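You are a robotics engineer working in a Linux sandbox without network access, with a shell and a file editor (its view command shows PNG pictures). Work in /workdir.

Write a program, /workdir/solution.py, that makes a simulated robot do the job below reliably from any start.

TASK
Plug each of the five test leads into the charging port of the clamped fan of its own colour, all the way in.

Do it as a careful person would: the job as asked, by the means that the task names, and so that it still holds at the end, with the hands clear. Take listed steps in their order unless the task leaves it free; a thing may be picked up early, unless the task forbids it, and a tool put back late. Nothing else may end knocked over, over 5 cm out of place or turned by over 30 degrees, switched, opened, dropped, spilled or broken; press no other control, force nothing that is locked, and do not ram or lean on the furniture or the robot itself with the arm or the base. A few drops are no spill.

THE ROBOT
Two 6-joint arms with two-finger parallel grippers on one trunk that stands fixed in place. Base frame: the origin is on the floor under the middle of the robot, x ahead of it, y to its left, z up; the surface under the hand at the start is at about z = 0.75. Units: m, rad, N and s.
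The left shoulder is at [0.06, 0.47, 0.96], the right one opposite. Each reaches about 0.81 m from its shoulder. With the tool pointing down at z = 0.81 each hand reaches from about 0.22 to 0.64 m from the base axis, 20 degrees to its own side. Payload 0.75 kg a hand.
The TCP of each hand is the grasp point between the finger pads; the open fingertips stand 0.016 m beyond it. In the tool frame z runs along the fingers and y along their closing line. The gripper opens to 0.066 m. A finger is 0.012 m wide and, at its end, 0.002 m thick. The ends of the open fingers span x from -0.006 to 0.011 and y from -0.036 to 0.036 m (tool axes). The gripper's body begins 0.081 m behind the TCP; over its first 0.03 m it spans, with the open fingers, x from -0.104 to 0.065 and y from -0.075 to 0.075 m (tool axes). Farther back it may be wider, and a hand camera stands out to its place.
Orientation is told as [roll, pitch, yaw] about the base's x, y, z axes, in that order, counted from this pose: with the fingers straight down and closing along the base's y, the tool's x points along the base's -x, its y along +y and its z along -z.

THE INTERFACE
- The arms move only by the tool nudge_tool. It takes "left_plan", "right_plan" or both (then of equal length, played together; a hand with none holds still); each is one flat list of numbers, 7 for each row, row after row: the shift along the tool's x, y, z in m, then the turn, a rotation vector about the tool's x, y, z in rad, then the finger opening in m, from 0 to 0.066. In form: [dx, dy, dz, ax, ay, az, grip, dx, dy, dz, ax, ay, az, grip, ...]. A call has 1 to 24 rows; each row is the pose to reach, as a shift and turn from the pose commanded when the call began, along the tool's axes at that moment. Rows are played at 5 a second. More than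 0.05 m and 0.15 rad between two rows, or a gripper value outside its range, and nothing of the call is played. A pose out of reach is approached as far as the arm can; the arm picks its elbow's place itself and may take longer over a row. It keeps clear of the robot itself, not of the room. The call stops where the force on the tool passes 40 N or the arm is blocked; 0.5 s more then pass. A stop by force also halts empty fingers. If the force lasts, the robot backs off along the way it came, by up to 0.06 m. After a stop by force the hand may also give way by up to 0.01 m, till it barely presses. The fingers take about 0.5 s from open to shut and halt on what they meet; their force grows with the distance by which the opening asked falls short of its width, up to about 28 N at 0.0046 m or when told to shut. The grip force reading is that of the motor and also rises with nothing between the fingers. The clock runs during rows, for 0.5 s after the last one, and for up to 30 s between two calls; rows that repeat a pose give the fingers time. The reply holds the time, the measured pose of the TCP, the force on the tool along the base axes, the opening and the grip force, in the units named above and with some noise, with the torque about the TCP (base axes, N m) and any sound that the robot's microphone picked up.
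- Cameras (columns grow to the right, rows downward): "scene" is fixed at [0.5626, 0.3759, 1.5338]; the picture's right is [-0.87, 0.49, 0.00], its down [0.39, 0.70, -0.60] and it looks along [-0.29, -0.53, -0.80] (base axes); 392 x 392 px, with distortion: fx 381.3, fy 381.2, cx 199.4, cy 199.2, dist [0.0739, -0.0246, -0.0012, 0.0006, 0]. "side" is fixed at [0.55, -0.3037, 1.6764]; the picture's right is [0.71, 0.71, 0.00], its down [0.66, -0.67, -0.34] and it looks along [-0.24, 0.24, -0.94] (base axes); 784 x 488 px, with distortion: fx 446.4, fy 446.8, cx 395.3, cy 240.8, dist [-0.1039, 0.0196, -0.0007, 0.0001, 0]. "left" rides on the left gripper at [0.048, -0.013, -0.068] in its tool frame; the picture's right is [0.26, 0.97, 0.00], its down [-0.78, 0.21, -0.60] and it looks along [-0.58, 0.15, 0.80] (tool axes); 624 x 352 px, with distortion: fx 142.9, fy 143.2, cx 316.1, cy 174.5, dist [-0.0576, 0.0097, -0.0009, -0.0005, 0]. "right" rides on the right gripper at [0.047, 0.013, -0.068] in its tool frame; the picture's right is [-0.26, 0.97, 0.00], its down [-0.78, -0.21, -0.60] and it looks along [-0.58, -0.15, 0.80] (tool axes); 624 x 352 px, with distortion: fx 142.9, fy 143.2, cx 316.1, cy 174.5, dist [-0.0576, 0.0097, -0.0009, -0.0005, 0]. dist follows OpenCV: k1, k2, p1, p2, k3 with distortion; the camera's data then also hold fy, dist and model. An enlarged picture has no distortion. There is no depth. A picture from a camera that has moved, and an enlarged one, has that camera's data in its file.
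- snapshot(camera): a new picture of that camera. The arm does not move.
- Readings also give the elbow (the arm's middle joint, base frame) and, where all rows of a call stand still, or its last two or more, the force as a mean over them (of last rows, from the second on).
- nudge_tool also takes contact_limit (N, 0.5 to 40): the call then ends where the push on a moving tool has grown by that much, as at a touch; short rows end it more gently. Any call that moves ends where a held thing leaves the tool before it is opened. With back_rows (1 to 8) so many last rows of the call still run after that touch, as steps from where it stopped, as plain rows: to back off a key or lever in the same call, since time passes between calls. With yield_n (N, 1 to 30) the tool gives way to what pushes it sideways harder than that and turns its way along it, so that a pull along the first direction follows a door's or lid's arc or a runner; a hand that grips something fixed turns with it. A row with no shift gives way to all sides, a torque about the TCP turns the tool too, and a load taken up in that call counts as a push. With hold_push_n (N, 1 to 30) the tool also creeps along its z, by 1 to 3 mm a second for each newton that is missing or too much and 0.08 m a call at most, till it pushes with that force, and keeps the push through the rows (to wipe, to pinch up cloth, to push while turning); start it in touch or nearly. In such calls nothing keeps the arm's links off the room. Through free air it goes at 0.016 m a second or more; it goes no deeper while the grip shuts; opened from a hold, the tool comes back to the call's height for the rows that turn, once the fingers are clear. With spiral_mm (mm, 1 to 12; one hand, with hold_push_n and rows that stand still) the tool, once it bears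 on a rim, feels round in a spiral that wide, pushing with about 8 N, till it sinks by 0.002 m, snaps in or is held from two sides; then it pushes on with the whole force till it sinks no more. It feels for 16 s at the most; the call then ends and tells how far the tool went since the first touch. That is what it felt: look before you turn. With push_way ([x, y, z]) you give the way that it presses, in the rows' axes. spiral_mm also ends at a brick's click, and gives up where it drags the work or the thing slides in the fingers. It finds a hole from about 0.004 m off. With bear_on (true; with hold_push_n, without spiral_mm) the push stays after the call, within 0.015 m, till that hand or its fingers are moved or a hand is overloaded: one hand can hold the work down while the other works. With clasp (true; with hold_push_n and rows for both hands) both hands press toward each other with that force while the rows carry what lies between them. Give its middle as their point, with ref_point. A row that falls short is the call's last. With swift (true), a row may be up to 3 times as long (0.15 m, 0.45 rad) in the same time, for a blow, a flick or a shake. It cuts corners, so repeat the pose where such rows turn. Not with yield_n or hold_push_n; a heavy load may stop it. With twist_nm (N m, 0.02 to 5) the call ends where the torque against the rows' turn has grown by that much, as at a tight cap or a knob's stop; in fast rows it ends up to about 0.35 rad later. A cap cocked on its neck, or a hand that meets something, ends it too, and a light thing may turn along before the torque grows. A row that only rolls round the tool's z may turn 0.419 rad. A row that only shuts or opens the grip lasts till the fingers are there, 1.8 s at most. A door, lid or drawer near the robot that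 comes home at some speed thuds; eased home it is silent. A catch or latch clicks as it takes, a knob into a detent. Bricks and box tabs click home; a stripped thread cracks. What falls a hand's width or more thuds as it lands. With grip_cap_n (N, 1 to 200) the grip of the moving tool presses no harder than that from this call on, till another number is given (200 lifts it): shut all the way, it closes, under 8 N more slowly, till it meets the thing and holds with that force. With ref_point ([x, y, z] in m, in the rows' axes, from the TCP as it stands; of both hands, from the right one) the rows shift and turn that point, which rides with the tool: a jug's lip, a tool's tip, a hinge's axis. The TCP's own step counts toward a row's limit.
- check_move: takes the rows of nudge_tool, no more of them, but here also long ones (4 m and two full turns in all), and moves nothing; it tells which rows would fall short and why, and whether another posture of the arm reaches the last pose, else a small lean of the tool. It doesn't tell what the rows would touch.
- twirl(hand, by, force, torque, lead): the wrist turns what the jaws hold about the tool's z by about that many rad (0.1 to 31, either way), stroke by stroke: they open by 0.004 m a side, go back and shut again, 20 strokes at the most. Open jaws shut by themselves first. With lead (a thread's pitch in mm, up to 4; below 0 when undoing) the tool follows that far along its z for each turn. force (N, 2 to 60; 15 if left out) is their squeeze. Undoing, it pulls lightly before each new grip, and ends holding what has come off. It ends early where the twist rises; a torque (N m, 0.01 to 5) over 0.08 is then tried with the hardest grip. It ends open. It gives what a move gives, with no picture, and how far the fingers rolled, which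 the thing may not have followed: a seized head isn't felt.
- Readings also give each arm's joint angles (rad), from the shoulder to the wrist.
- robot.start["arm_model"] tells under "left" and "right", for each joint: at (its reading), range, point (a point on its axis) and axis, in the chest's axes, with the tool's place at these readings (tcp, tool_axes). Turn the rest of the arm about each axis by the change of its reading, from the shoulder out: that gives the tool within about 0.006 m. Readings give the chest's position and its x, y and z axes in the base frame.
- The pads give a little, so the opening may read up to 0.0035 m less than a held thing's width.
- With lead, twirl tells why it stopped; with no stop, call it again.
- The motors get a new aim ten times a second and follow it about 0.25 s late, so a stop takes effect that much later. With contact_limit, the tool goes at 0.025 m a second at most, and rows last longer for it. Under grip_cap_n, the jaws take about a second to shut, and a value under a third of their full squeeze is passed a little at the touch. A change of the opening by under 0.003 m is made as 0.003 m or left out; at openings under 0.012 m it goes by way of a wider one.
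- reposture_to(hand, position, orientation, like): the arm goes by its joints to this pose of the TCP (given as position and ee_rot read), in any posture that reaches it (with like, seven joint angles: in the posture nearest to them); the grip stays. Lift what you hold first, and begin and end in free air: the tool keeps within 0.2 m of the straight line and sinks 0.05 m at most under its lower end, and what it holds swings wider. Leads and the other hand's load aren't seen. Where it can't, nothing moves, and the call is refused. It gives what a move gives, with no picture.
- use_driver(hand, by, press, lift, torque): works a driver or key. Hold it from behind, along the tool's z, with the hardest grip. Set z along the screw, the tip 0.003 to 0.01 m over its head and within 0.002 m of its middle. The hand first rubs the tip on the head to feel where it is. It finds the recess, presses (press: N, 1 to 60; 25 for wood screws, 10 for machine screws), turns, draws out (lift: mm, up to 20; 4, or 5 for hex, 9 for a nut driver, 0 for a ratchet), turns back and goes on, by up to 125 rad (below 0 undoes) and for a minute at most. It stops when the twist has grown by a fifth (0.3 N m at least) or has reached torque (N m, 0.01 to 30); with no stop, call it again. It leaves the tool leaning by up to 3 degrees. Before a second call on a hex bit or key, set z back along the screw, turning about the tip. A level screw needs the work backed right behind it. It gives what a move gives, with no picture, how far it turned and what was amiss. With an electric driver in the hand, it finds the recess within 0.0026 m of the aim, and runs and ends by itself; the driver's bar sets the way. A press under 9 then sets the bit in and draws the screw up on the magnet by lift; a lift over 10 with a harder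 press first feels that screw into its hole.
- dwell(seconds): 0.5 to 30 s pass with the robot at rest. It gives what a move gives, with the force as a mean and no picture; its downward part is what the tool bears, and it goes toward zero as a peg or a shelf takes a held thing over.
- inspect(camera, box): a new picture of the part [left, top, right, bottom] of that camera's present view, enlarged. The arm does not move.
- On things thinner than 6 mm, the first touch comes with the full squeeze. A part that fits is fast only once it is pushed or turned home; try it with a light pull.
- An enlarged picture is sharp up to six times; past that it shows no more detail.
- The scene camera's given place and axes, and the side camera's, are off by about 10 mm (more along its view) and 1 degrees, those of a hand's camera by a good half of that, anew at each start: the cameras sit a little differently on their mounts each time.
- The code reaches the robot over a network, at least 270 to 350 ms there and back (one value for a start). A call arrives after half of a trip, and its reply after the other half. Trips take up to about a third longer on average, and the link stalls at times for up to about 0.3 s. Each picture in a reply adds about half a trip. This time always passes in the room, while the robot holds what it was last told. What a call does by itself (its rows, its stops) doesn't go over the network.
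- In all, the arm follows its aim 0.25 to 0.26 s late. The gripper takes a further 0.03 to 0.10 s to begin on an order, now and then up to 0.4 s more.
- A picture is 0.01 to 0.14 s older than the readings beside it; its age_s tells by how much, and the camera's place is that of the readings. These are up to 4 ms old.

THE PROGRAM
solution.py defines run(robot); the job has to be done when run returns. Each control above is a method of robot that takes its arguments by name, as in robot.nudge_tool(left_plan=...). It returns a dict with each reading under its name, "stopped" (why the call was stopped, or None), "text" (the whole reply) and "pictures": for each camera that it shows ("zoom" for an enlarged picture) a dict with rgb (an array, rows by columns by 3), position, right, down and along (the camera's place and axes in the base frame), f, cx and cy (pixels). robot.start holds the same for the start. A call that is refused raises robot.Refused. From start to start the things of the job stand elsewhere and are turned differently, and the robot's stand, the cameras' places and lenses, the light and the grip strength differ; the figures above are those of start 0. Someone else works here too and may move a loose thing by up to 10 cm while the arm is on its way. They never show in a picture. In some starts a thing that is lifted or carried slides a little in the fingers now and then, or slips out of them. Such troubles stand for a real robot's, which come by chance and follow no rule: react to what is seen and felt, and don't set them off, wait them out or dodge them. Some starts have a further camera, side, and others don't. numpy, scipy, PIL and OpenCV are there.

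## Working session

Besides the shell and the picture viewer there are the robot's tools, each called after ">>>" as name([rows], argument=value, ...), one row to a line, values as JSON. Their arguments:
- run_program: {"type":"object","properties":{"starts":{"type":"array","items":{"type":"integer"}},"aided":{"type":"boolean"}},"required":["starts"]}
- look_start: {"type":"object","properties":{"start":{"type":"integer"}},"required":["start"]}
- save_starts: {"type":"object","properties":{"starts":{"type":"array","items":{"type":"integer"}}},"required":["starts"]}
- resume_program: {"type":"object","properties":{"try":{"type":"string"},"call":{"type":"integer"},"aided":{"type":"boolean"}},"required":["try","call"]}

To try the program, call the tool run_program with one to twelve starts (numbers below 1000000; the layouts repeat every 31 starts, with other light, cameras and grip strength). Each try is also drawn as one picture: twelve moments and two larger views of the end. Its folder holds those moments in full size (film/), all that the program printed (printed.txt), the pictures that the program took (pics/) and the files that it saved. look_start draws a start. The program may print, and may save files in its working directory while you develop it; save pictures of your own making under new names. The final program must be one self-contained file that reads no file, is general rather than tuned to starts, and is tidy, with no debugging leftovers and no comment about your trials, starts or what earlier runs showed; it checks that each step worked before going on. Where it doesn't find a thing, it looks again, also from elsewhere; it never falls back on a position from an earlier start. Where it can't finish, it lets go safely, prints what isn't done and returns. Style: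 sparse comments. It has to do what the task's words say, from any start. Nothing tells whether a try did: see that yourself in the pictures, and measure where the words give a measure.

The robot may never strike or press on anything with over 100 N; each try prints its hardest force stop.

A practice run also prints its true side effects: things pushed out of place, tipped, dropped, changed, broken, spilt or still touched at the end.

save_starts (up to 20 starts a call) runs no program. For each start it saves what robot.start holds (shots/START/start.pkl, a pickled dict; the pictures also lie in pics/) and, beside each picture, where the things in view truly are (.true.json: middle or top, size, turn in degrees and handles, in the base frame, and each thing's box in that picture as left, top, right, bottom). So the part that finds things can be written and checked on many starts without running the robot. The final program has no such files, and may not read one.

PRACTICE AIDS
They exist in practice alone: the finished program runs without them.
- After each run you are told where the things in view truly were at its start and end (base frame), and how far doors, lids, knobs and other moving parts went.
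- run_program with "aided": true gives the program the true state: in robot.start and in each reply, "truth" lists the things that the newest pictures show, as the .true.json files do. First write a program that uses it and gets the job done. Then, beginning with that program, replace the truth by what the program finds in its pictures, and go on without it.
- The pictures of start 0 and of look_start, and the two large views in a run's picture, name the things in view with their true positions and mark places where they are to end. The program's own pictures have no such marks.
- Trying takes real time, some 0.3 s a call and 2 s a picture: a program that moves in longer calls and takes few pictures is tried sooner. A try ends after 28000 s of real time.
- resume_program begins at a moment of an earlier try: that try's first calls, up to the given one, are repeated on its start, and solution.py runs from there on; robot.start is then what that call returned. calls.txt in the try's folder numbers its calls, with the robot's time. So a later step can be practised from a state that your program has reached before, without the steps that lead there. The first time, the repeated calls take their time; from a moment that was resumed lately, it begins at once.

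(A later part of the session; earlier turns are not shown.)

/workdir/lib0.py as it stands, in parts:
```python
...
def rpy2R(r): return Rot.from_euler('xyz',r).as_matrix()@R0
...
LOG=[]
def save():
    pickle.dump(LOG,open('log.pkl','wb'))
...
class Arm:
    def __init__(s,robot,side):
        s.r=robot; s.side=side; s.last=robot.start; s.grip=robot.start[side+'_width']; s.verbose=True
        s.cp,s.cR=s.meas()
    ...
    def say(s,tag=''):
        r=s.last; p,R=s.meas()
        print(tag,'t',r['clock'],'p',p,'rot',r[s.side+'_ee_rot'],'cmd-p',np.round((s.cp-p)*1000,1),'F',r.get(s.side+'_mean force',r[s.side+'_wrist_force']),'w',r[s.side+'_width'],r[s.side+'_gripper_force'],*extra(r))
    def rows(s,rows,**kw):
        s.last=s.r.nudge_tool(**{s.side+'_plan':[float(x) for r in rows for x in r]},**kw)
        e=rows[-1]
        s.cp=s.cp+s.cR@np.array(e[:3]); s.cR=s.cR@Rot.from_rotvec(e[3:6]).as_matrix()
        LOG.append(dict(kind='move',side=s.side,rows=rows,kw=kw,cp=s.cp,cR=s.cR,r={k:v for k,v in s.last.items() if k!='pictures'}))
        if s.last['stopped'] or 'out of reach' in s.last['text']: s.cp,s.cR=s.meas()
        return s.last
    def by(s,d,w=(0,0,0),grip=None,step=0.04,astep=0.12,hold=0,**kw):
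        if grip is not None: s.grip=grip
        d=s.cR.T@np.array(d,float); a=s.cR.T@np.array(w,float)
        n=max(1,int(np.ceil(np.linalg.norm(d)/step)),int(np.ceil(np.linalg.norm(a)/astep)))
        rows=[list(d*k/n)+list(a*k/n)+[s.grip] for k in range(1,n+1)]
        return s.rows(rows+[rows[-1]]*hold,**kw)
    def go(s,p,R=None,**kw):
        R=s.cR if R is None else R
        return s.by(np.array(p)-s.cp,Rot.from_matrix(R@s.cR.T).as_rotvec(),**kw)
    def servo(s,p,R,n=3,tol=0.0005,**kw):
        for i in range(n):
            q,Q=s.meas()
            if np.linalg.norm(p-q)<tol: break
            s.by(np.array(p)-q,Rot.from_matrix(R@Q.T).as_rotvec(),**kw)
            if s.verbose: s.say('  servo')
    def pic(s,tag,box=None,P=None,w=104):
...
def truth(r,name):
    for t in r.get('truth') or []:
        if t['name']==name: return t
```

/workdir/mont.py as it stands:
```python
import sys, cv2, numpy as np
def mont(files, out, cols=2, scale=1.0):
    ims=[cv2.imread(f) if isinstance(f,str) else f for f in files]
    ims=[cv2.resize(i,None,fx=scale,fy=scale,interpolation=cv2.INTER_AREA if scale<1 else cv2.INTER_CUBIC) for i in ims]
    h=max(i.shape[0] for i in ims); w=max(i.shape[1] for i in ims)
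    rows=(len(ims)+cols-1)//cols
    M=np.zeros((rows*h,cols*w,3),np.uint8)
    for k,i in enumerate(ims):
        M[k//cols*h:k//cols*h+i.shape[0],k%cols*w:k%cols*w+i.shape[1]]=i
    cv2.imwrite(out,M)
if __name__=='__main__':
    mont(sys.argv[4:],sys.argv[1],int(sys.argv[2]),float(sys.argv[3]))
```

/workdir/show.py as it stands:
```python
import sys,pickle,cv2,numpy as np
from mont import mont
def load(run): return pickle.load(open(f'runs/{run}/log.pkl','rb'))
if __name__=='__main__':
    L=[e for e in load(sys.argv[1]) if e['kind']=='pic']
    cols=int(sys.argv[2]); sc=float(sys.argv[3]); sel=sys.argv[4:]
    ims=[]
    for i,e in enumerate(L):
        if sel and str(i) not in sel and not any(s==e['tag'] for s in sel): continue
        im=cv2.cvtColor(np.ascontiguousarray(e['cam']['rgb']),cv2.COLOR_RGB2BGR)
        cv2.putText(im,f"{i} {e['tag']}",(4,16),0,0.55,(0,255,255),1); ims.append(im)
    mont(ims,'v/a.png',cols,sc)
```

>>> run_program(starts=[0], aided=true)

```text
start 0: the program ran to its end; ended at 17 s after 16 calls; force stops 0; side effects: ct plug white is still touched; picture: runs/005_start0/film.png
truly, at the start (base frame, m): black test lead middle [0.352, 0.086, 0.753]; black plug middle [0.348, 0.068, 0.754], turned -86.0 degrees; pink test lead middle [0.351, -0.006, 0.753]; pink plug middle [0.348, -0.033, 0.754], turned -86.0 degrees; white test lead middle [0.351, -0.095, 0.753]; white plug middle [0.348, -0.134, 0.754], turned -94.0 degrees; blue test lead middle [0.355, -0.18, 0.753]; blue plug middle [0.36, -0.218, 0.754], turned -90.0 degrees; yellow test lead middle [0.359, -0.237, 0.753]; yellow plug middle [0.376, -0.251, 0.754], turned -93.0 degrees
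truly, at the end (base frame, m): black test lead middle [0.352, 0.086, 0.753]; black plug middle [0.348, 0.068, 0.754], turned -86.0 degrees; pink test lead middle [0.351, -0.006, 0.753]; pink plug middle [0.348, -0.033, 0.754], turned -86.0 degrees; white test lead middle [0.361, -0.116, 0.779]; white plug middle [0.372, -0.165, 0.805], turned -90.0 degrees; blue test lead middle [0.355, -0.18, 0.753]; blue plug middle [0.36, -0.218, 0.754], turned -90.0 degrees; yellow test lead middle [0.359, -0.237, 0.753]; yellow plug middle [0.376, -0.251, 0.754], turned -93.0 degrees
above t 4.3 p [ 0.3443 -0.1377  0.809 ] rot [-0.012, -0.353, -0.063] cmd-p [-1.8  4.1  0. ] F [-3.5, -5.1, 1.5] w 0.0299 0.0
  servo t 6.3 p [ 0.3451 -0.1319  0.7849] rot [0.012, -0.359, -0.082] cmd-p [-4.3  2.4 -3.8] F [-0.3, 0.1, 2.6] w 0.0299 0.0
  servo t 7.3 p [ 0.3438 -0.1322  0.7806] rot [0.007, -0.354, -0.078] cmd-p [-5.6  0.9 -3.4] F [-0.1, -1.1, 2.2] w 0.0299 0.0
down t 10.0 p [ 0.3416 -0.1341  0.77  ] rot [-0.009, -0.345, -0.066] cmd-p [0. 0. 0.] F [-1.3, -2.8, 2.4] w 0.0299 0.0 stopped in row 7 (right hand): the force on the tool changed by as much as was asked; the commanded pose now lies on the row's line, as far along as the tool got
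shut t 12.2 p [ 0.3414 -0.134   0.7701] rot [-0.011, -0.344, -0.063] cmd-p [ 0.2 -0.1 -0.1] F [-0.63, -1.66, 0.65] w 0.0114 27.3
{'name': 'white plug', 'centre': [0.346, -0.141, 0.754], 'size': [0.012, 0.008, 0.038], 'yaw': -94.0, 'tilt': 90, 'foot_top_z': [0.75, 0.759]}
lift t 14.5 p [ 0.3387 -0.138   0.8159] rot [-0.031, -0.332, -0.056] cmd-p [2.9 3.9 9.1] F [-0.06, -0.92, -4.28] w 0.0114 27.6
{'name': 'white plug', 'centre': [0.343, -0.145, 0.8], 'size': [0.012, 0.008, 0.038], 'yaw': -94.0, 'tilt': 89, 'foot_top_z': [0.795, 0.805]}
front t 16.4 p [ 0.3689 -0.1576  0.8213] rot [-0.004, -0.342, 0.005] cmd-p [ 1.1 -2.4  3.7] F [3.88, 6.23, -3.41] w 0.0114 28.0
{'name': 'white plug', 'centre': [0.372, -0.165, 0.805], 'size': [0.012, 0.008, 0.038], 'yaw': -90.0, 'tilt': 89, 'foot_top_z': [0.8, 0.81]}
```

```bash
cd /workdir; ls runs/005_start0; python3 show.py 005_start0 2 1.1
```

```text
calls.txt
film
film.png
log.pkl
pics
printed.txt
solution.py
```

View /workdir/v/a.png

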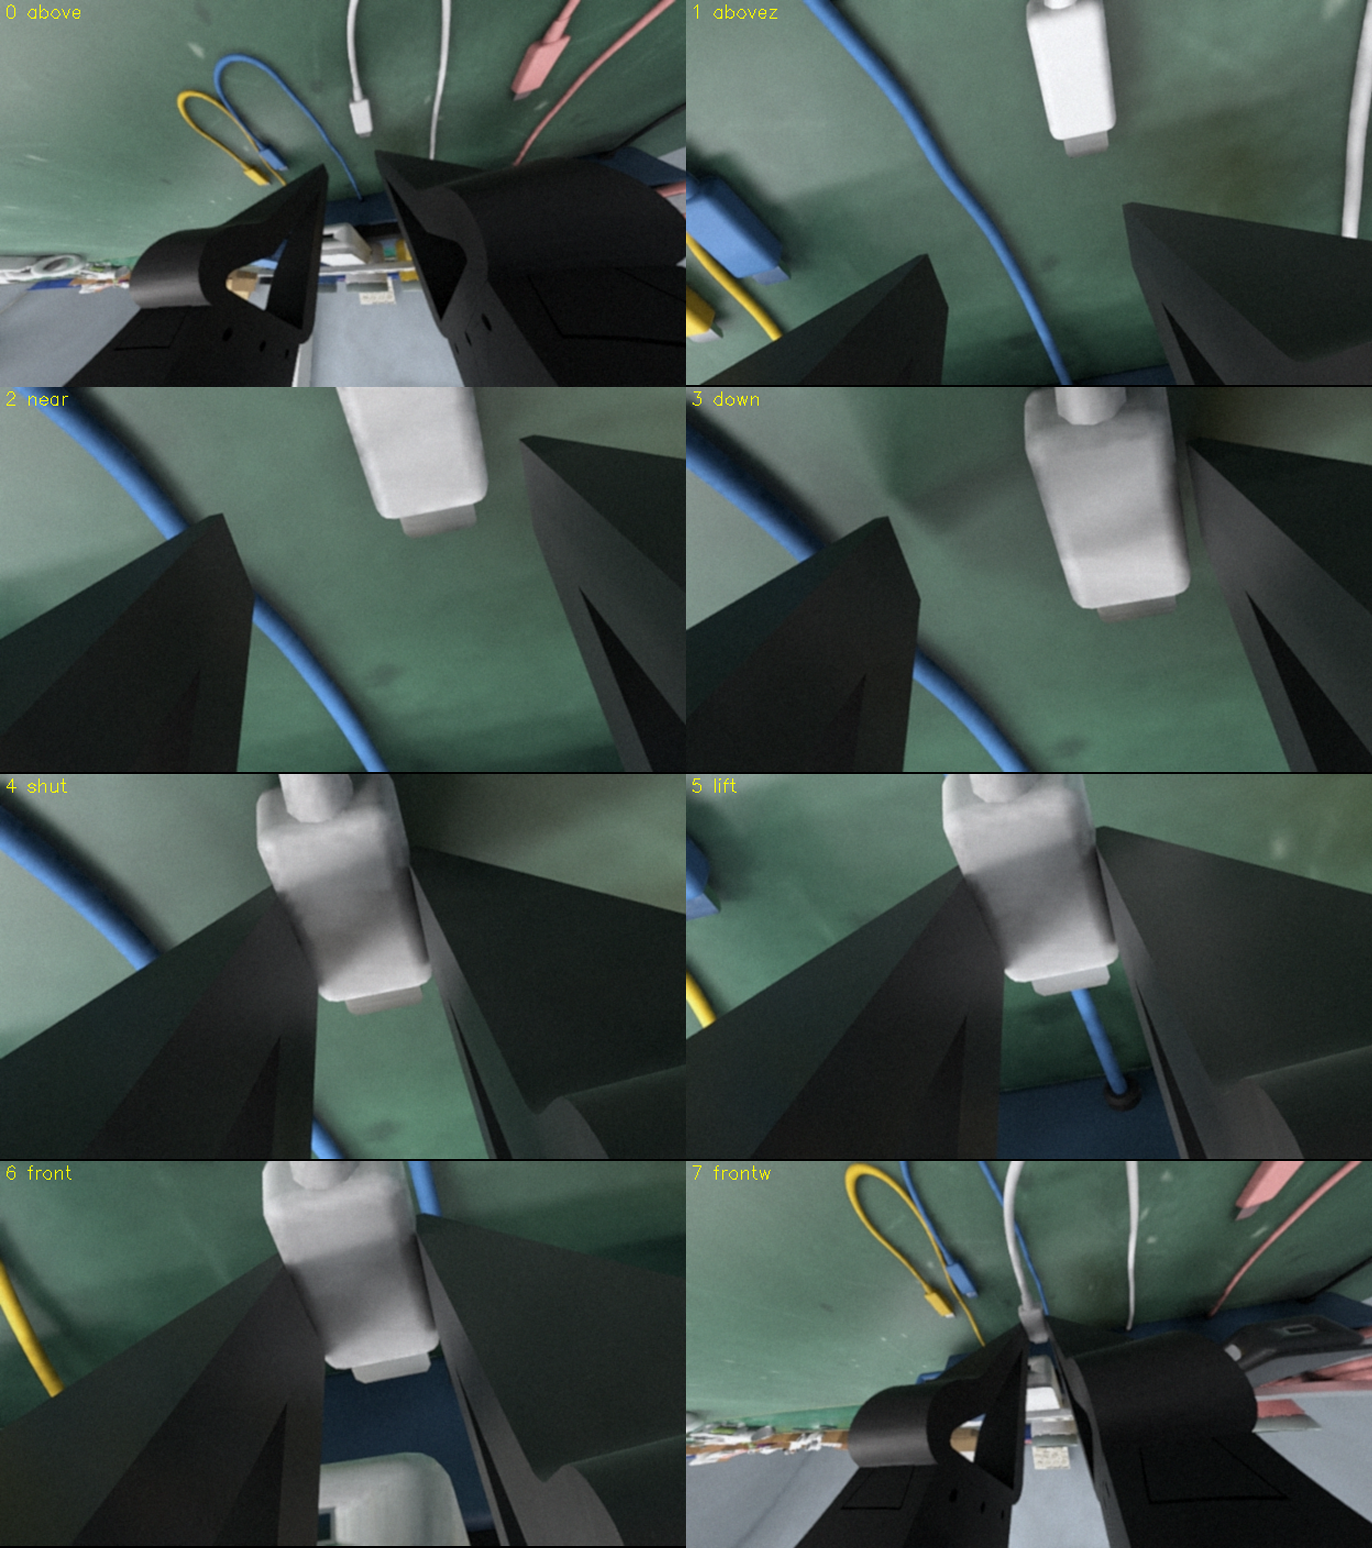

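```bash
cd /workdir; python3 - <<'E'
import cv2,numpy as np
from mont import mont
ims=[]
for s in ['left','right']:
  for i in range(12):
    im=cv2.imread(f'shots/{i}/pics/000_{s}.png')[120:230,220:410]
    ims.append(im)
mont(ims,'v/a.png',6,1.4)
E
```

```text
(no output)
```

View /workdir/v/a.png

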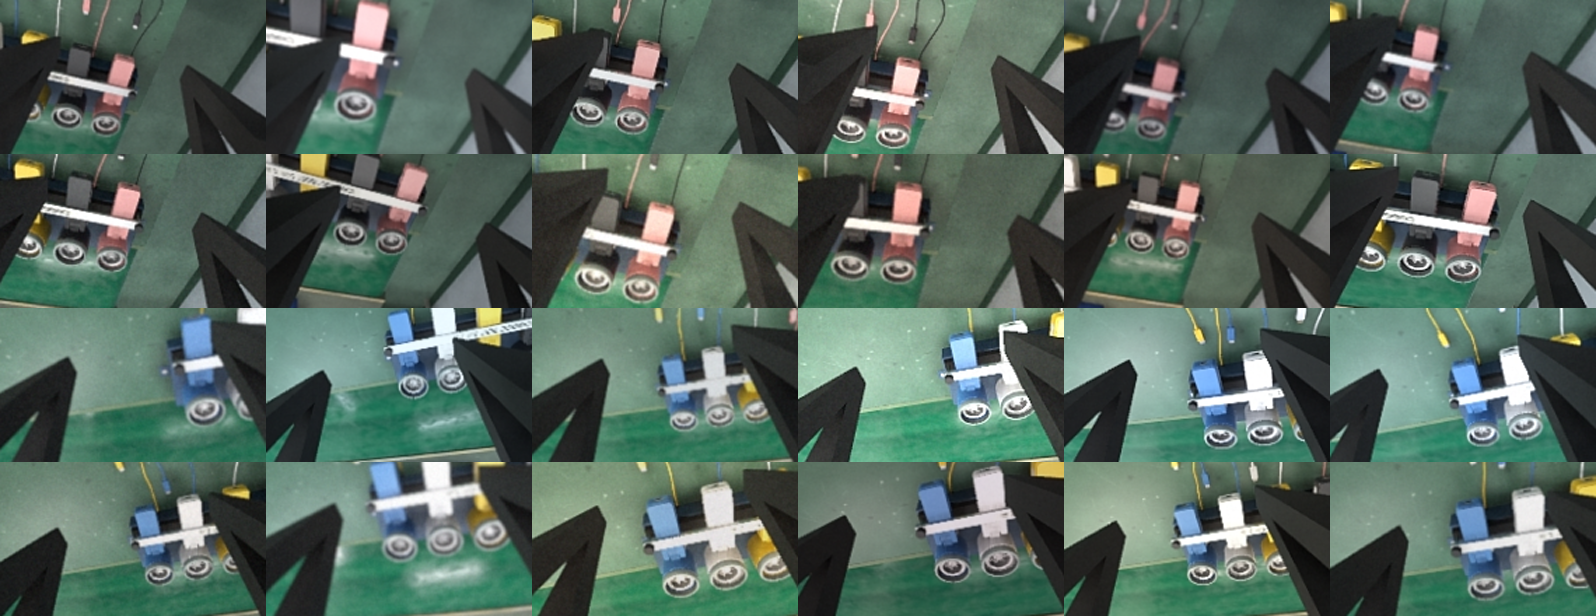

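```bash
cd /workdir; cat lib0.py > solution.py; cat >> solution.py <<'E'
def run(robot):
    A=Arm(robot,'right'); A.grip=0.0
    box=[278,140,382,198]
    def look(tag):
        A.say(tag); A.pic(tag,box=box); t=truth(LOG[-1],'white plug'); print('    ',t and (t['centre'],t['yaw'],t['tilt']))
    A.by([0.008,0.003,0.008],hold=1); look('a')
    A.by([0.008,0.001,0.002],hold=1); look('b')
    A.by([0.03,0,0],step=0.002,contact_limit=5); look('touch')
    A.by([0.004,0,0],hold=2); look('press')
    save()
E
tail -4 runs/005_start0/calls.txt
```

```text
13 14.8 s inspect
14 16.4 s nudge_tool
15 16.7 s inspect
16 17.2 s snapshot
```

>>> resume_program(try="005_start0", call=14, aided=true)

```text
start 0: the program ran to its end; ended at 24 s after 8 calls; force stops 0; side effects: ct plug white is still touched; picture: runs/006_start0/film.png
truly, at the start (base frame, m): black test lead middle [0.352, 0.086, 0.753]; black plug middle [0.348, 0.068, 0.754], turned -86.0 degrees; pink test lead middle [0.351, -0.006, 0.753]; pink plug middle [0.348, -0.033, 0.754], turned -86.0 degrees; white test lead middle [0.351, -0.095, 0.753]; white plug middle [0.348, -0.134, 0.754], turned -94.0 degrees; blue test lead middle [0.355, -0.18, 0.753]; blue plug middle [0.36, -0.218, 0.754], turned -90.0 degrees; yellow test lead middle [0.359, -0.237, 0.753]; yellow plug middle [0.376, -0.251, 0.754], turned -93.0 degrees
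truly, at the end (base frame, m): black test lead middle [0.352, 0.086, 0.753]; black plug middle [0.348, 0.068, 0.754], turned -86.0 degrees; pink test lead middle [0.351, -0.006, 0.753]; pink plug middle [0.348, -0.033, 0.754], turned -86.0 degrees; white test lead middle [0.366, -0.115, 0.787]; white plug middle [0.384, -0.161, 0.817], turned -89.0 degrees; blue test lead middle [0.355, -0.18, 0.753]; blue plug middle [0.36, -0.218, 0.754], turned -90.0 degrees; yellow test lead middle [0.359, -0.237, 0.753]; yellow plug middle [0.376, -0.251, 0.754], turned -93.0 degrees
a t 17.6 p [ 0.3736 -0.158   0.8259] rot [-0.011, -0.335, 0.009] cmd-p [3.3 3.5 3.3] F [-2.3, -1.2, -3.4] w 0.0112 28.1
     ([0.377, -0.165, 0.81], -90.0, 89)
b t 19.3 p [ 0.3816 -0.1554  0.8322] rot [-0.002, -0.34, 0.007] cmd-p [ 3.3  1.9 -1. ] F [-4.1, -4.6, -1.4] w 0.0112 28.3
     ([0.384, -0.162, 0.816], -90.0, 89)
touch t 21.4 p [ 0.3815 -0.1542  0.8333] rot [-0.002, -0.339, 0.007] cmd-p [0. 0. 0.] F [2.1, 2.0, -0.1] w 0.0112 28.1 stopped in row 4 (right hand): the force on the tool changed by as much as was asked; the commanded pose now lies on the row's line, as far along as the tool got
     ([0.384, -0.161, 0.817], -90.0, 89)
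press t 23.2 p [ 0.3816 -0.1543  0.8334] rot [-0.002, -0.339, 0.009] cmd-p [ 3.9  0.1 -0.1] F [-2.73, -1.17, -0.75] w 0.0112 28.4
     ([0.384, -0.161, 0.817], -89.0, 89)
```

```bash
cd /workdir; python3 show.py 006_start0 2 1.1
```

```text
(no output)
```

View /workdir/v/a.png

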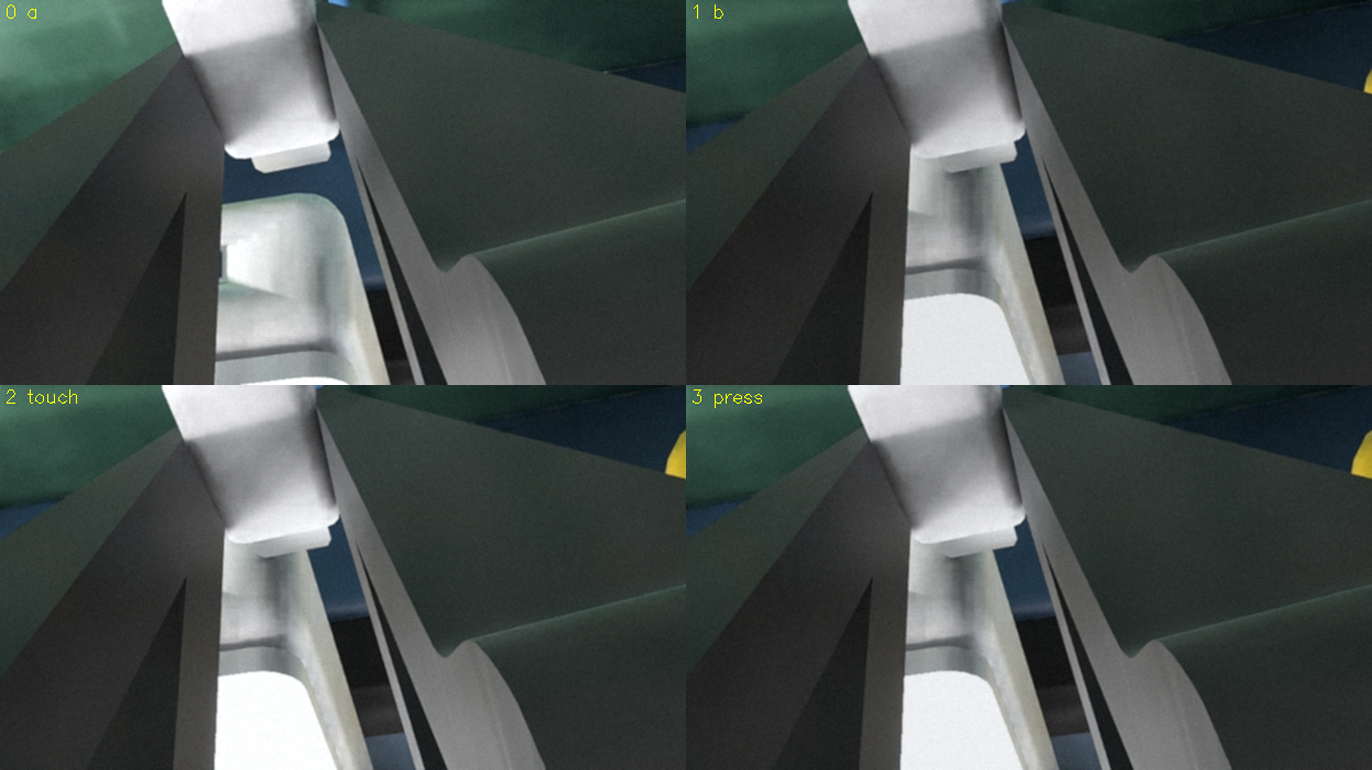

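```bash
cd /workdir; cat lib0.py > solution.py; cat >> solution.py <<'E'
def run(robot):
    A=Arm(robot,'right'); A.grip=0.0
    box=[278,130,382,188]
    def look(tag):
        A.say(tag); A.pic(tag,box=box); t=truth(LOG[-1],'white plug'); print('    ',t and (t['centre'],t['yaw'],t['tilt']))
    R=rpy2R([0,-0.34,0.0])
    A.servo(np.array([0.372,-0.166,0.829]),R,n=3); look('a')
    A.servo(np.array([0.378,-0.166,0.833]),R,n=3); look('b')
    A.servo(np.array([0.380,-0.166,0.837]),R,n=3); look('c')
    save()
E
```

```text
(no output)
```

>>> resume_program(try="005_start0", call=14, aided=true)

```text
start 0: the program ran to its end; ended at 27 s after 12 calls; force stops 0; side effects: ct plug white is still touched; picture: runs/007_start0/film.png
truly, at the start (base frame, m): black test lead middle [0.352, 0.086, 0.753]; black plug middle [0.348, 0.068, 0.754], turned -86.0 degrees; pink test lead middle [0.351, -0.006, 0.753]; pink plug middle [0.348, -0.033, 0.754], turned -86.0 degrees; white test lead middle [0.351, -0.095, 0.753]; white plug middle [0.348, -0.134, 0.754], turned -94.0 degrees; blue test lead middle [0.355, -0.18, 0.753]; blue plug middle [0.36, -0.218, 0.754], turned -90.0 degrees; yellow test lead middle [0.359, -0.237, 0.753]; yellow plug middle [0.376, -0.251, 0.754], turned -93.0 degrees
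truly, at the end (base frame, m): black test lead middle [0.352, 0.086, 0.753]; black plug middle [0.348, 0.068, 0.754], turned -86.0 degrees; pink test lead middle [0.351, -0.006, 0.753]; pink plug middle [0.348, -0.033, 0.754], turned -86.0 degrees; white test lead middle [0.367, -0.121, 0.789]; white plug middle [0.382, -0.172, 0.822], turned -90.0 degrees; blue test lead middle [0.355, -0.18, 0.753]; blue plug middle [0.36, -0.218, 0.754], turned -90.0 degrees; yellow test lead middle [0.359, -0.237, 0.753]; yellow plug middle [0.376, -0.251, 0.754], turned -93.0 degrees
  servo t 17.4 p [ 0.3727 -0.1642  0.8282] rot [0.0, -0.343, 0.005] cmd-p [-0.7 -1.8  0.8] F [3.7, 6.3, -3.4] w 0.0112 28.1
  servo t 18.4 p [ 0.3713 -0.1663  0.8291] rot [0.003, -0.338, -0.002] cmd-p [ 0.  -1.5  0.7] F [5.0, 6.0, -3.9] w 0.0112 27.8
  servo t 19.4 p [ 0.3712 -0.1665  0.8294] rot [0.003, -0.338, -0.003] cmd-p [ 0.8 -1.   0.3] F [3.8, 5.6, -3.2] w 0.0112 28.5
a t 19.4 p [ 0.3712 -0.1665  0.8294] rot [0.003, -0.338, -0.003] cmd-p [ 0.8 -1.   0.3] F [3.8, 5.6, -3.2] w 0.0112 28.5
     ([0.374, -0.173, 0.813], -90.0, 89)
  servo t 20.9 p [ 0.3749 -0.1708  0.8306] rot [-0.007, -0.333, 0.004] cmd-p [3.9 3.8 2.7] F [-1.7, -1.7, -3.6] w 0.0112 27.9
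  servo t 21.9 p [ 0.3792 -0.1676  0.8354] rot [-0.003, -0.346, 0.002] cmd-p [2.7 5.4 0.3] F [-2.7, -2.5, -1.8] w 0.0112 28.0
  servo t 22.9 p [ 0.3797 -0.166   0.8362] rot [0.003, -0.344, -0.005] cmd-p [ 1.   5.4 -2.9] F [-3.9, -5.8, -0.1] w 0.0112 27.9
b t 22.9 p [ 0.3797 -0.166   0.8362] rot [0.003, -0.344, -0.005] cmd-p [ 1.   5.4 -2.9] F [-3.9, -5.8, -0.1] w 0.0112 27.9
     ([0.382, -0.173, 0.82], -90.0, 89)
  servo t 24.4 p [ 0.3799 -0.1656  0.8364] rot [0.006, -0.344, -0.007] cmd-p [ 1.1  5.  -2.3] F [-3.3, -4.9, -0.2] w 0.0112 28.2
  servo t 25.4 p [ 0.3795 -0.1647  0.8377] rot [0.002, -0.337, -0.002] cmd-p [ 1.6  3.7 -3. ] F [-4.1, -3.8, -0.4] w 0.0112 28.3
  servo t 26.4 p [ 0.3797 -0.1649  0.8381] rot [-0.002, -0.337, 0.003] cmd-p [ 1.9  2.6 -4.1] F [-4.1, -4.9, -0.2] w 0.0112 27.9
c t 26.4 p [ 0.3797 -0.1649  0.8381] rot [-0.002, -0.337, 0.003] cmd-p [ 1.9  2.6 -4.1] F [-4.1, -4.9, -0.2] w 0.0112 27.9
     ([0.382, -0.172, 0.822], -90.0, 89)
```

```bash
cd /workdir; python3 show.py 007_start0 3 0.85
```

```text
(no output)
```

View /workdir/v/a.png

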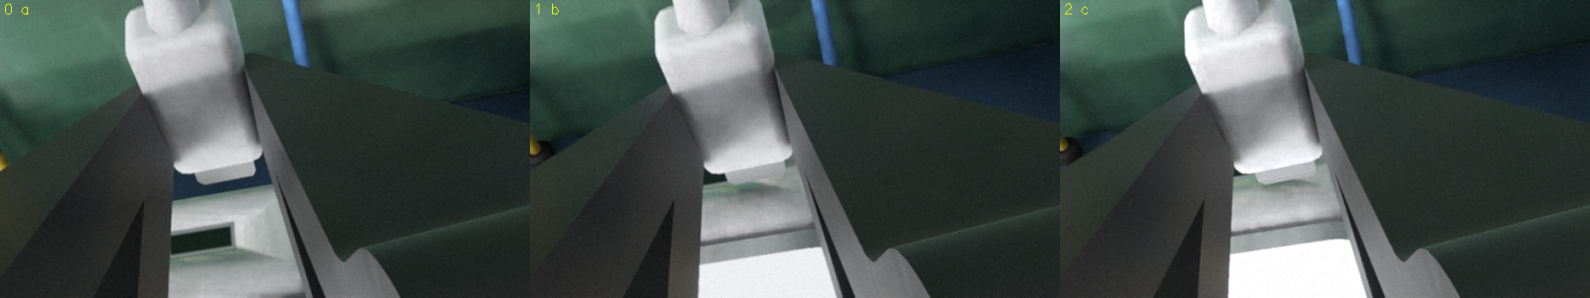

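```bash
cd /workdir; tail -13 runs/007_start0/calls.txt; cat lib0.py > solution.py; cat >> solution.py <<'E'
def run(robot):
    A=Arm(robot,'right'); A.grip=0.0
    box=[278,130,382,188]
    def look(tag):
        A.say(tag); A.pic(tag,box=box); t=truth(LOG[-1],'white plug'); print('    ',t and (t['centre'],t['yaw'],t['tilt']))
    R=rpy2R([0,-0.34,0.0])
    A.servo(np.array([0.372,-0.166,0.829]),R,n=3)
    A.servo(np.array([0.378,-0.166,0.833]),R,n=3); look('b')
    way=list(map(float,A.cR.T@[1,0,0]))
    A.rows([[0,0,0,0,0,0,0]]*4,hold_push_n=15,spiral_mm=5,push_way=way); look('spiral')
    A.by([0,0,0],hold=2); look('rest')
    A.by([0,0,0],grip=0.025,hold=2); look('open')
    save()
E
```

```text
14 16.4 s nudge_tool
15 17.4 s nudge_tool
16 18.4 s nudge_tool
17 19.4 s nudge_tool
18 19.7 s inspect
19 20.9 s nudge_tool
20 21.9 s nudge_tool
21 22.9 s nudge_tool
22 23.2 s inspect
23 24.4 s nudge_tool
24 25.4 s nudge_tool
25 26.4 s nudge_tool
26 26.8 s inspect
```

>>> resume_program(try="005_start0", call=14, aided=true)

```text
start 0: the program ran to its end; ended at 45 s after 13 calls; force stops 0; side effects: none; picture: runs/008_start0/film.png
truly, at the start (base frame, m): black test lead middle [0.352, 0.086, 0.753]; black plug middle [0.348, 0.068, 0.754], turned -86.0 degrees; pink test lead middle [0.351, -0.006, 0.753]; pink plug middle [0.348, -0.033, 0.754], turned -86.0 degrees; white test lead middle [0.351, -0.095, 0.753]; white plug middle [0.348, -0.134, 0.754], turned -94.0 degrees; blue test lead middle [0.355, -0.18, 0.753]; blue plug middle [0.36, -0.218, 0.754], turned -90.0 degrees; yellow test lead middle [0.359, -0.237, 0.753]; yellow plug middle [0.376, -0.251, 0.754], turned -93.0 degrees
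truly, at the end (base frame, m): black test lead middle [0.352, 0.086, 0.753]; black plug middle [0.348, 0.068, 0.754], turned -86.0 degrees; pink test lead middle [0.351, -0.006, 0.753]; pink plug middle [0.348, -0.033, 0.754], turned -86.0 degrees; white test lead middle [0.362, -0.121, 0.753]; white plug middle [0.374, -0.156, 0.756], turned -68.0 degrees; blue test lead middle [0.355, -0.18, 0.753]; blue plug middle [0.36, -0.218, 0.754], turned -90.0 degrees; yellow test lead middle [0.359, -0.237, 0.753]; yellow plug middle [0.376, -0.251, 0.754], turned -93.0 degrees
  servo t 17.4 p [ 0.3726 -0.1642  0.8282] rot [0.0, -0.343, 0.005] cmd-p [-0.6 -1.8  0.8] F [3.8, 6.2, -3.4] w 0.0112 28.1
  servo t 18.4 p [ 0.3713 -0.1664  0.8294] rot [0.003, -0.338, -0.002] cmd-p [ 0.1 -1.4  0.4] F [5.0, 6.1, -3.7] w 0.0112 27.8
  servo t 19.4 p [ 0.371  -0.1668  0.8292] rot [0.002, -0.338, -0.002] cmd-p [ 1.1 -0.6  0.2] F [3.9, 5.9, -2.9] w 0.0112 28.5
  servo t 20.4 p [ 0.3755 -0.17    0.8314] rot [-0.007, -0.335, 0.001] cmd-p [3.6 3.4 1.8] F [-2.3, -2.2, -3.4] w 0.0112 28.1
  servo t 21.5 p [ 0.3785 -0.1663  0.8361] rot [-0.002, -0.339, 0.0] cmd-p [ 3.1  3.7 -1.3] F [-3.3, -2.7, -0.6] w 0.0112 27.7
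  servo t 22.5 p [ 0.3802 -0.1646  0.8367] rot [0.008, -0.347, -0.004] cmd-p [ 0.9  2.3 -5. ] F [-2.0, -3.2, 1.4] w 0.0112 27.8
b t 22.5 p [ 0.3802 -0.1646  0.8367] rot [0.008, -0.347, -0.004] cmd-p [ 0.9  2.3 -5. ] F [-2.0, -3.2, 1.4] w 0.0112 27.8
     ([0.383, -0.171, 0.82], -90.0, 89)
spiral t 40.8 p [ 0.3835 -0.1625  0.8375] rot [-0.022, -0.295, 0.035] cmd-p [-2.4  0.2 -5.8] F [-13.35, -1.8, 0.17] w 0.0112 28.0 the right tool went since the first touch: [0.0009, -0.0001, 0.0037]
     ([0.384, -0.169, 0.822], -88.0, 87)
rest t 42.6 p [ 0.3834 -0.1624  0.8381] rot [-0.021, -0.295, 0.033] cmd-p [-2.3  0.1 -6.4] F [-9.92, 5.13, -4.97] w 0.0112 27.5
     ([0.384, -0.169, 0.822], -88.0, 87)
open t 44.5 p [ 0.3912 -0.1647  0.842 ] rot [-0.005, -0.309, 0.019] cmd-p [-10.1   2.4 -10.3] F [-7.38, 3.51, -5.75] w 0.0252 0.1
     ([0.374, -0.156, 0.756], -68.0, 88)
```

```bash
cd /workdir; cat > kin.py <<'E'
J6=[0,1,3,4,5,6]
class Kin:
    def __init__(s,m,chest):
        s.at=np.array(m['at'])[J6]; s.pt=np.array(m['point'])[J6]+chest; ax=np.array(m['axis'])[J6]
        s.ax=ax/np.linalg.norm(ax,axis=1)[:,None]; s.p0=np.array(m['tcp'])+chest
        s.R0=Rot.from_matrix(np.array(m['tool_axes']).T).as_matrix()
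    def fk(s,q):
        R=np.eye(3); t=np.zeros(3); A=[];P=[]
        Rs=Rot.from_rotvec(s.ax*(q-s.at)[:,None]).as_matrix()
        for Ri,a,p in zip(Rs,s.ax,s.pt):
            A.append(R@a); P.append(R@p+t)
            t=t+R@(p-Ri@p); R=R@Ri
        p=R@s.p0+t; A=np.array(A)
        return p,R@s.R0,np.vstack([np.cross(A,p-np.array(P)).T,A.T])
    def ik(s,p,R,q):
        q=np.array(q,float)
        for i in range(30):
            a,B,J=s.fk(q); e=np.r_[p-a,Rot.from_matrix(R@B.T).as_rotvec()]
            if np.abs(e).max()<1e-7: break
            d=np.linalg.solve(J.T@J+1e-8*np.eye(6),J.T@e); q+=d*min(1,0.3/np.abs(d).max())
        return q
E
cat lib0.py kin.py > solution.py; cat >> solution.py <<'E'
def run(robot):
    rng=np.random.default_rng(0)
    LOG.append(dict(kind='start',r={k:v for k,v in robot.start.items() if k!='pictures'}))
    for side,y in (('right',-0.16),('left',0.08)):
        A=Arm(robot,side); K=Kin(robot.start['arm_model'][side],np.array([0,0,0.96]))
        R=rpy2R([0,-0.35,0])
        A.go([0.34,y,0.85],R,hold=1)
        def goq(q,**kw):
            p,R,_=K.fk(q); A.go(p,R,**kw)
        q0=K.ik(A.cp,A.cR,np.array(A.last[side+'_joint angles'])[J6])
        for amp in [0.03,-0.03,0.03]:
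            goq(q0+amp*np.array([1,.5,1,1,1,1]))
        for k in np.r_[np.linspace(0.03,-0.01,11)[1:],np.linspace(-0.01,0.03,11)[1:]]:
            goq(q0+k*np.array([1,1,1,1,1,1]))
        for i in range(3): A.by([0,0,0],hold=4)
        q=q0.copy()
        for i in range(25):
            q=q0+0.6*(q-q0)+rng.normal(0,0.012,6); goq(q,hold=i%3)
        A.go([0.3,y*2.5,1.0],rpy2R([0,0,0]))
    save()
E
```

```text
(no output)
```

>>> run_program(starts=[0,1,2])

```text
start 0: the program ran to its end; ended at 128 s after 106 calls; force stops 0; side effects: none; picture: runs/009_start0/film.png
truly, at the start (base frame, m): black test lead middle [0.352, 0.086, 0.753]; black plug middle [0.348, 0.068, 0.754], turned -86.0 degrees; pink test lead middle [0.351, -0.006, 0.753]; pink plug middle [0.348, -0.033, 0.754], turned -86.0 degrees; white test lead middle [0.351, -0.095, 0.753]; white plug middle [0.348, -0.134, 0.754], turned -94.0 degrees; blue test lead middle [0.355, -0.18, 0.753]; blue plug middle [0.36, -0.218, 0.754], turned -90.0 degrees; yellow test lead middle [0.359, -0.237, 0.753]; yellow plug middle [0.376, -0.251, 0.754], turned -93.0 degrees
truly, at the end (base frame, m): black test lead middle [0.352, 0.086, 0.753]; black plug middle [0.348, 0.068, 0.754], turned -86.0 degrees; pink test lead middle [0.351, -0.006, 0.753]; pink plug middle [0.348, -0.033, 0.754], turned -86.0 degrees; white test lead middle [0.351, -0.095, 0.753]; white plug middle [0.348, -0.134, 0.754], turned -94.0 degrees; blue test lead middle [0.355, -0.18, 0.753]; blue plug middle [0.36, -0.218, 0.754], turned -90.0 degrees; yellow test lead middle [0.359, -0.237, 0.753]; yellow plug middle [0.376, -0.251, 0.754], turned -93.0 degrees

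start 1: the program ran to its end; ended at 139 s after 106 calls; force stops 0; side effects: none; picture: runs/009_start1/film.png
truly, at the start (base frame, m): black test lead middle [0.306, 0.114, 0.753]; black plug middle [0.315, 0.078, 0.754], turned -89.0 degrees; pink test lead middle [0.314, 0.054, 0.753]; pink plug middle [0.34, 0.047, 0.754], turned -84.0 degrees; white test lead middle [0.305, -0.041, 0.753]; white plug middle [0.313, -0.068, 0.754], turned -84.0 degrees; blue test lead middle [0.297, -0.122, 0.753]; blue plug middle [0.279, -0.158, 0.754], turned -89.0 degrees; yellow test lead middle [0.313, -0.184, 0.753]; yellow plug middle [0.336, -0.195, 0.754], turned -90.0 degrees
truly, at the end (base frame, m): black test lead middle [0.306, 0.114, 0.753]; black plug middle [0.315, 0.078, 0.754], turned -89.0 degrees; pink test lead middle [0.314, 0.054, 0.753]; pink plug middle [0.34, 0.047, 0.754], turned -84.0 degrees; white test lead middle [0.305, -0.041, 0.753]; white plug middle [0.313, -0.068, 0.754], turned -84.0 degrees; blue test lead middle [0.297, -0.122, 0.753]; blue plug middle [0.279, -0.158, 0.754], turned -89.0 degrees; yellow test lead middle [0.313, -0.184, 0.753]; yellow plug middle [0.336, -0.195, 0.754], turned -90.0 degrees

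start 2: the program crashed; ended at 0 s after 1 calls; force stops 0; side effects: none; picture: runs/009_start2/film.png
truly, at the start (base frame, m): black test lead middle [0.348, 0.163, 0.753]; black plug middle [0.333, 0.122, 0.754], turned -92.0 degrees; pink test lead middle [0.364, 0.099, 0.753]; pink plug middle [0.391, 0.093, 0.754], turned -91.0 degrees; white test lead middle [0.347, 0.015, 0.753]; white plug middle [0.327, -0.016, 0.754], turned -90.0 degrees; blue test lead middle [0.351, -0.059, 0.753]; blue plug middle [0.346, -0.089, 0.754], turned -95.0 degrees; yellow test lead middle [0.348, -0.14, 0.753]; yellow plug middle [0.334, -0.172, 0.754], turned -96.0 degrees
truly, at the end (base frame, m): black test lead middle [0.348, 0.163, 0.753]; black plug middle [0.333, 0.122, 0.754], turned -92.0 degrees; pink test lead middle [0.364, 0.099, 0.753]; pink plug middle [0.391, 0.093, 0.754], turned -91.0 degrees; white test lead middle [0.347, 0.015, 0.753]; white plug middle [0.327, -0.016, 0.754], turned -90.0 degrees; blue test lead middle [0.351, -0.059, 0.753]; blue plug middle [0.346, -0.089, 0.754], turned -95.0 degrees; yellow test lead middle [0.348, -0.14, 0.753]; yellow plug middle [0.334, -0.172, 0.754], turned -96.0 degrees
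Traceback (most recent call last):
  File "solution.py", line 91, in run
    A.go([0.34,y,0.85],R,hold=1)
    ~~~~^^^^^^^^^^^^^^^^^^^^^^^^
  File "solution.py", line 35, in go
    return s.by(np.array(p)-s.cp,Rot.from_matrix(R@s.cR.T).as_rotvec(),**kw)
           ~~~~^^^^^^^^^^^^^^^^^^^^^^^^^^^^^^^^^^^^^^^^^^^^^^^^^^^^^^^^^^^^^
  File "solution.py", line 32, in by
    return s.rows(rows+[rows[-1]]*hold,**kw)
           ~~~~~~^^^^^^^^^^^^^^^^^^^^^^^^^^^
  File "solution.py", line 21, in rows
    s.last=s.r.nudge_tool(**{s.side+'_plan':[float(x) for r in rows for x in r]},**kw)
           ~~~~~~~~~~~~~~^^^^^^^^^^^^^^^^^^^^^^^^^^^^^^^^^^^^^^^^^^^^^^^^^^^^^^^^^^^^^
Refused: 0.0661 is not a number from 0 to 0.066
```

```bash
cd /workdir; sed -i "s/s.grip=robot.start\[side+'_width'\]/s.grip=0.066/" lib0.py; cat lib0.py kin.py > dev.py; cat > plot.py <<'E'
import numpy as np, cv2
def plot(series,w=400,h=260,title='',lines=True):
    im=np.full((h,w,3),255,np.uint8)
    X=np.concatenate([np.asarray(s[0],float) for s in series]); Y=np.concatenate([np.asarray(s[1],float) for s in series])
    x0,x1,y0,y1=np.nanmin(X),np.nanmax(X),np.nanmin(Y),np.nanmax(Y)
    f=lambda x,y:(int(45+(x-x0)/(x1-x0+1e-12)*(w-55)),int(h-20-(y-y0)/(y1-y0+1e-12)*(h-40)))
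    if y0<0<y1: cv2.line(im,f(x0,0),f(x1,0),(200,200,200))
    cols=[(200,0,0),(0,0,220),(0,150,0),(160,0,160),(0,140,200),(0,0,0)]
    for k,(x,y) in enumerate(series):
        P=[f(a,b) for a,b in zip(x,y) if np.isfinite(b)]
        for i,p in enumerate(P):
            cv2.circle(im,p,2,cols[k%6],-1)
            if i and lines: cv2.line(im,P[i-1],p,cols[k%6],1)
    for t,p in ((f'{y1:.3g}',(0,24)),(f'{y0:.3g}',(0,h-20)),(f'{x0:.3g}',(40,h-4)),(f'{x1:.3g}',(w-45,h-4)),(title,(60,12))): cv2.putText(im,t,p,0,0.4,(0,0,0),1)
    return im
E
cat > an1.py <<'E'
from dev import *
from show import load
from plot import plot
from mont import mont
ims=[]
for run in ['009_start0','009_start1']:
  L=load(run); st=L[0]['r']
  for side in ['right','left']:
    K=Kin(st['arm_model'][side],np.array([0,0,0.96]))
    M=[e for e in L if e['kind']=='move' and e['side']==side][:-1]
    qm=np.array([np.array(e['r'][side+'_joint angles'])[J6] for e in M])
    qi=np.array([K.ik(np.array(e['r'][side+'_position']),rpy2R(e['r'][side+'_ee_rot']),q) for e,q in zip(M,qm)])
    qc=np.array([K.ik(e['cp'],e['cR'],q) for e,q in zip(M,qm)])
    print(run,side,'ik-meas',(qi-qm).mean(0)*1000,(qi-qm).std(0)*1000)
    if side=='right' or run=='009_start0':
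      for j in range(6): ims.append(plot([(np.arange(len(qc)),1000*(qc[:,j]-qc[0,j])),(np.arange(len(qc)),1000*(qi[:,j]-qc[0,j]))],w=520,h=200,title=f'{run} {side} {j}'))
    dq=np.diff(qi,axis=0); e=(qc-qi)[1:]
    for j in range(6):
        up=dq[:,j]>0.003; dn=dq[:,j]<-0.003
        print('  j',j,'up %.1f +-%.1f  dn %.1f +-%.1f'%(1e3*e[up,j].mean(),1e3*e[up,j].std(),1e3*e[dn,j].mean(),1e3*e[dn,j].std()))
mont(ims[:12],'v/a.png',3,1)
E
python3 an1.py
```

```text
009_start0 right ik-meas [ 0.1134  0.1895  0.1146  0.1966 -0.1453  0.041 ] [0.6872 0.6258 0.8474 1.1126 1.1804 1.5721]
  j 0 up 6.0 +-2.3  dn -2.9 +-1.8
  j 1 up 4.5 +-3.1  dn -16.6 +-2.8
  j 2 up 8.6 +-3.5  dn -5.9 +-3.3
  j 3 up 11.9 +-5.4  dn 8.4 +-3.3
  j 4 up -3.9 +-3.6  dn -4.1 +-2.0
  j 5 up -4.1 +-4.6  dn -3.6 +-5.4
009_start0 left ik-meas [ 0.1677  0.1581 -0.119   0.1731 -0.0518 -0.0196] [0.6142 0.6776 0.924  0.9924 1.0482 1.3297]
  j 0 up 3.4 +-3.0  dn -6.2 +-1.2
  j 1 up 11.2 +-1.4  dn -11.8 +-2.4
  j 2 up 4.2 +-3.0  dn -9.3 +-4.1
  j 3 up 0.1 +-4.4  dn -4.0 +-3.3
  j 4 up 1.2 +-3.8  dn 0.1 +-3.6
  j 5 up 0.9 +-5.9  dn -5.0 +-4.0
009_start1 right ik-meas [ 0.0193  0.2153  0.0021  0.1205  0.0913 -0.1697] [0.6275 0.5711 0.9508 1.1889 1.132  1.2692]
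  j 0 up 2.9 +-2.9  dn -11.4 +-9.5
  j 1 up 7.8 +-1.6  dn -16.9 +-4.3
  j 2 up 5.6 +-2.7  dn -9.8 +-8.3
  j 3 up -0.3 +-4.9  dn -4.6 +-5.9
  j 4 up -5.1 +-6.2  dn -7.7 +-6.3
  j 5 up -1.3 +-3.9  dn -0.3 +-4.9
009_start1 left ik-meas [-0.1045  0.1145 -0.0697  0.0178  0.0582 -0.0105] [0.5948 0.7061 0.9372 0.9283 0.8301 1.0568]
  j 0 up 3.4 +-3.5  dn -6.0 +-2.1
  j 1 up 6.8 +-3.4  dn -15.0 +-1.5
  j 2 up 8.6 +-3.2  dn -4.4 +-5.1
  j 3 up 4.4 +-3.9  dn -0.4 +-5.2
  j 4 up -3.9 +-4.0  dn -4.1 +-3.0
  j 5 up 0.2 +-3.9  dn -3.9 +-5.3
```

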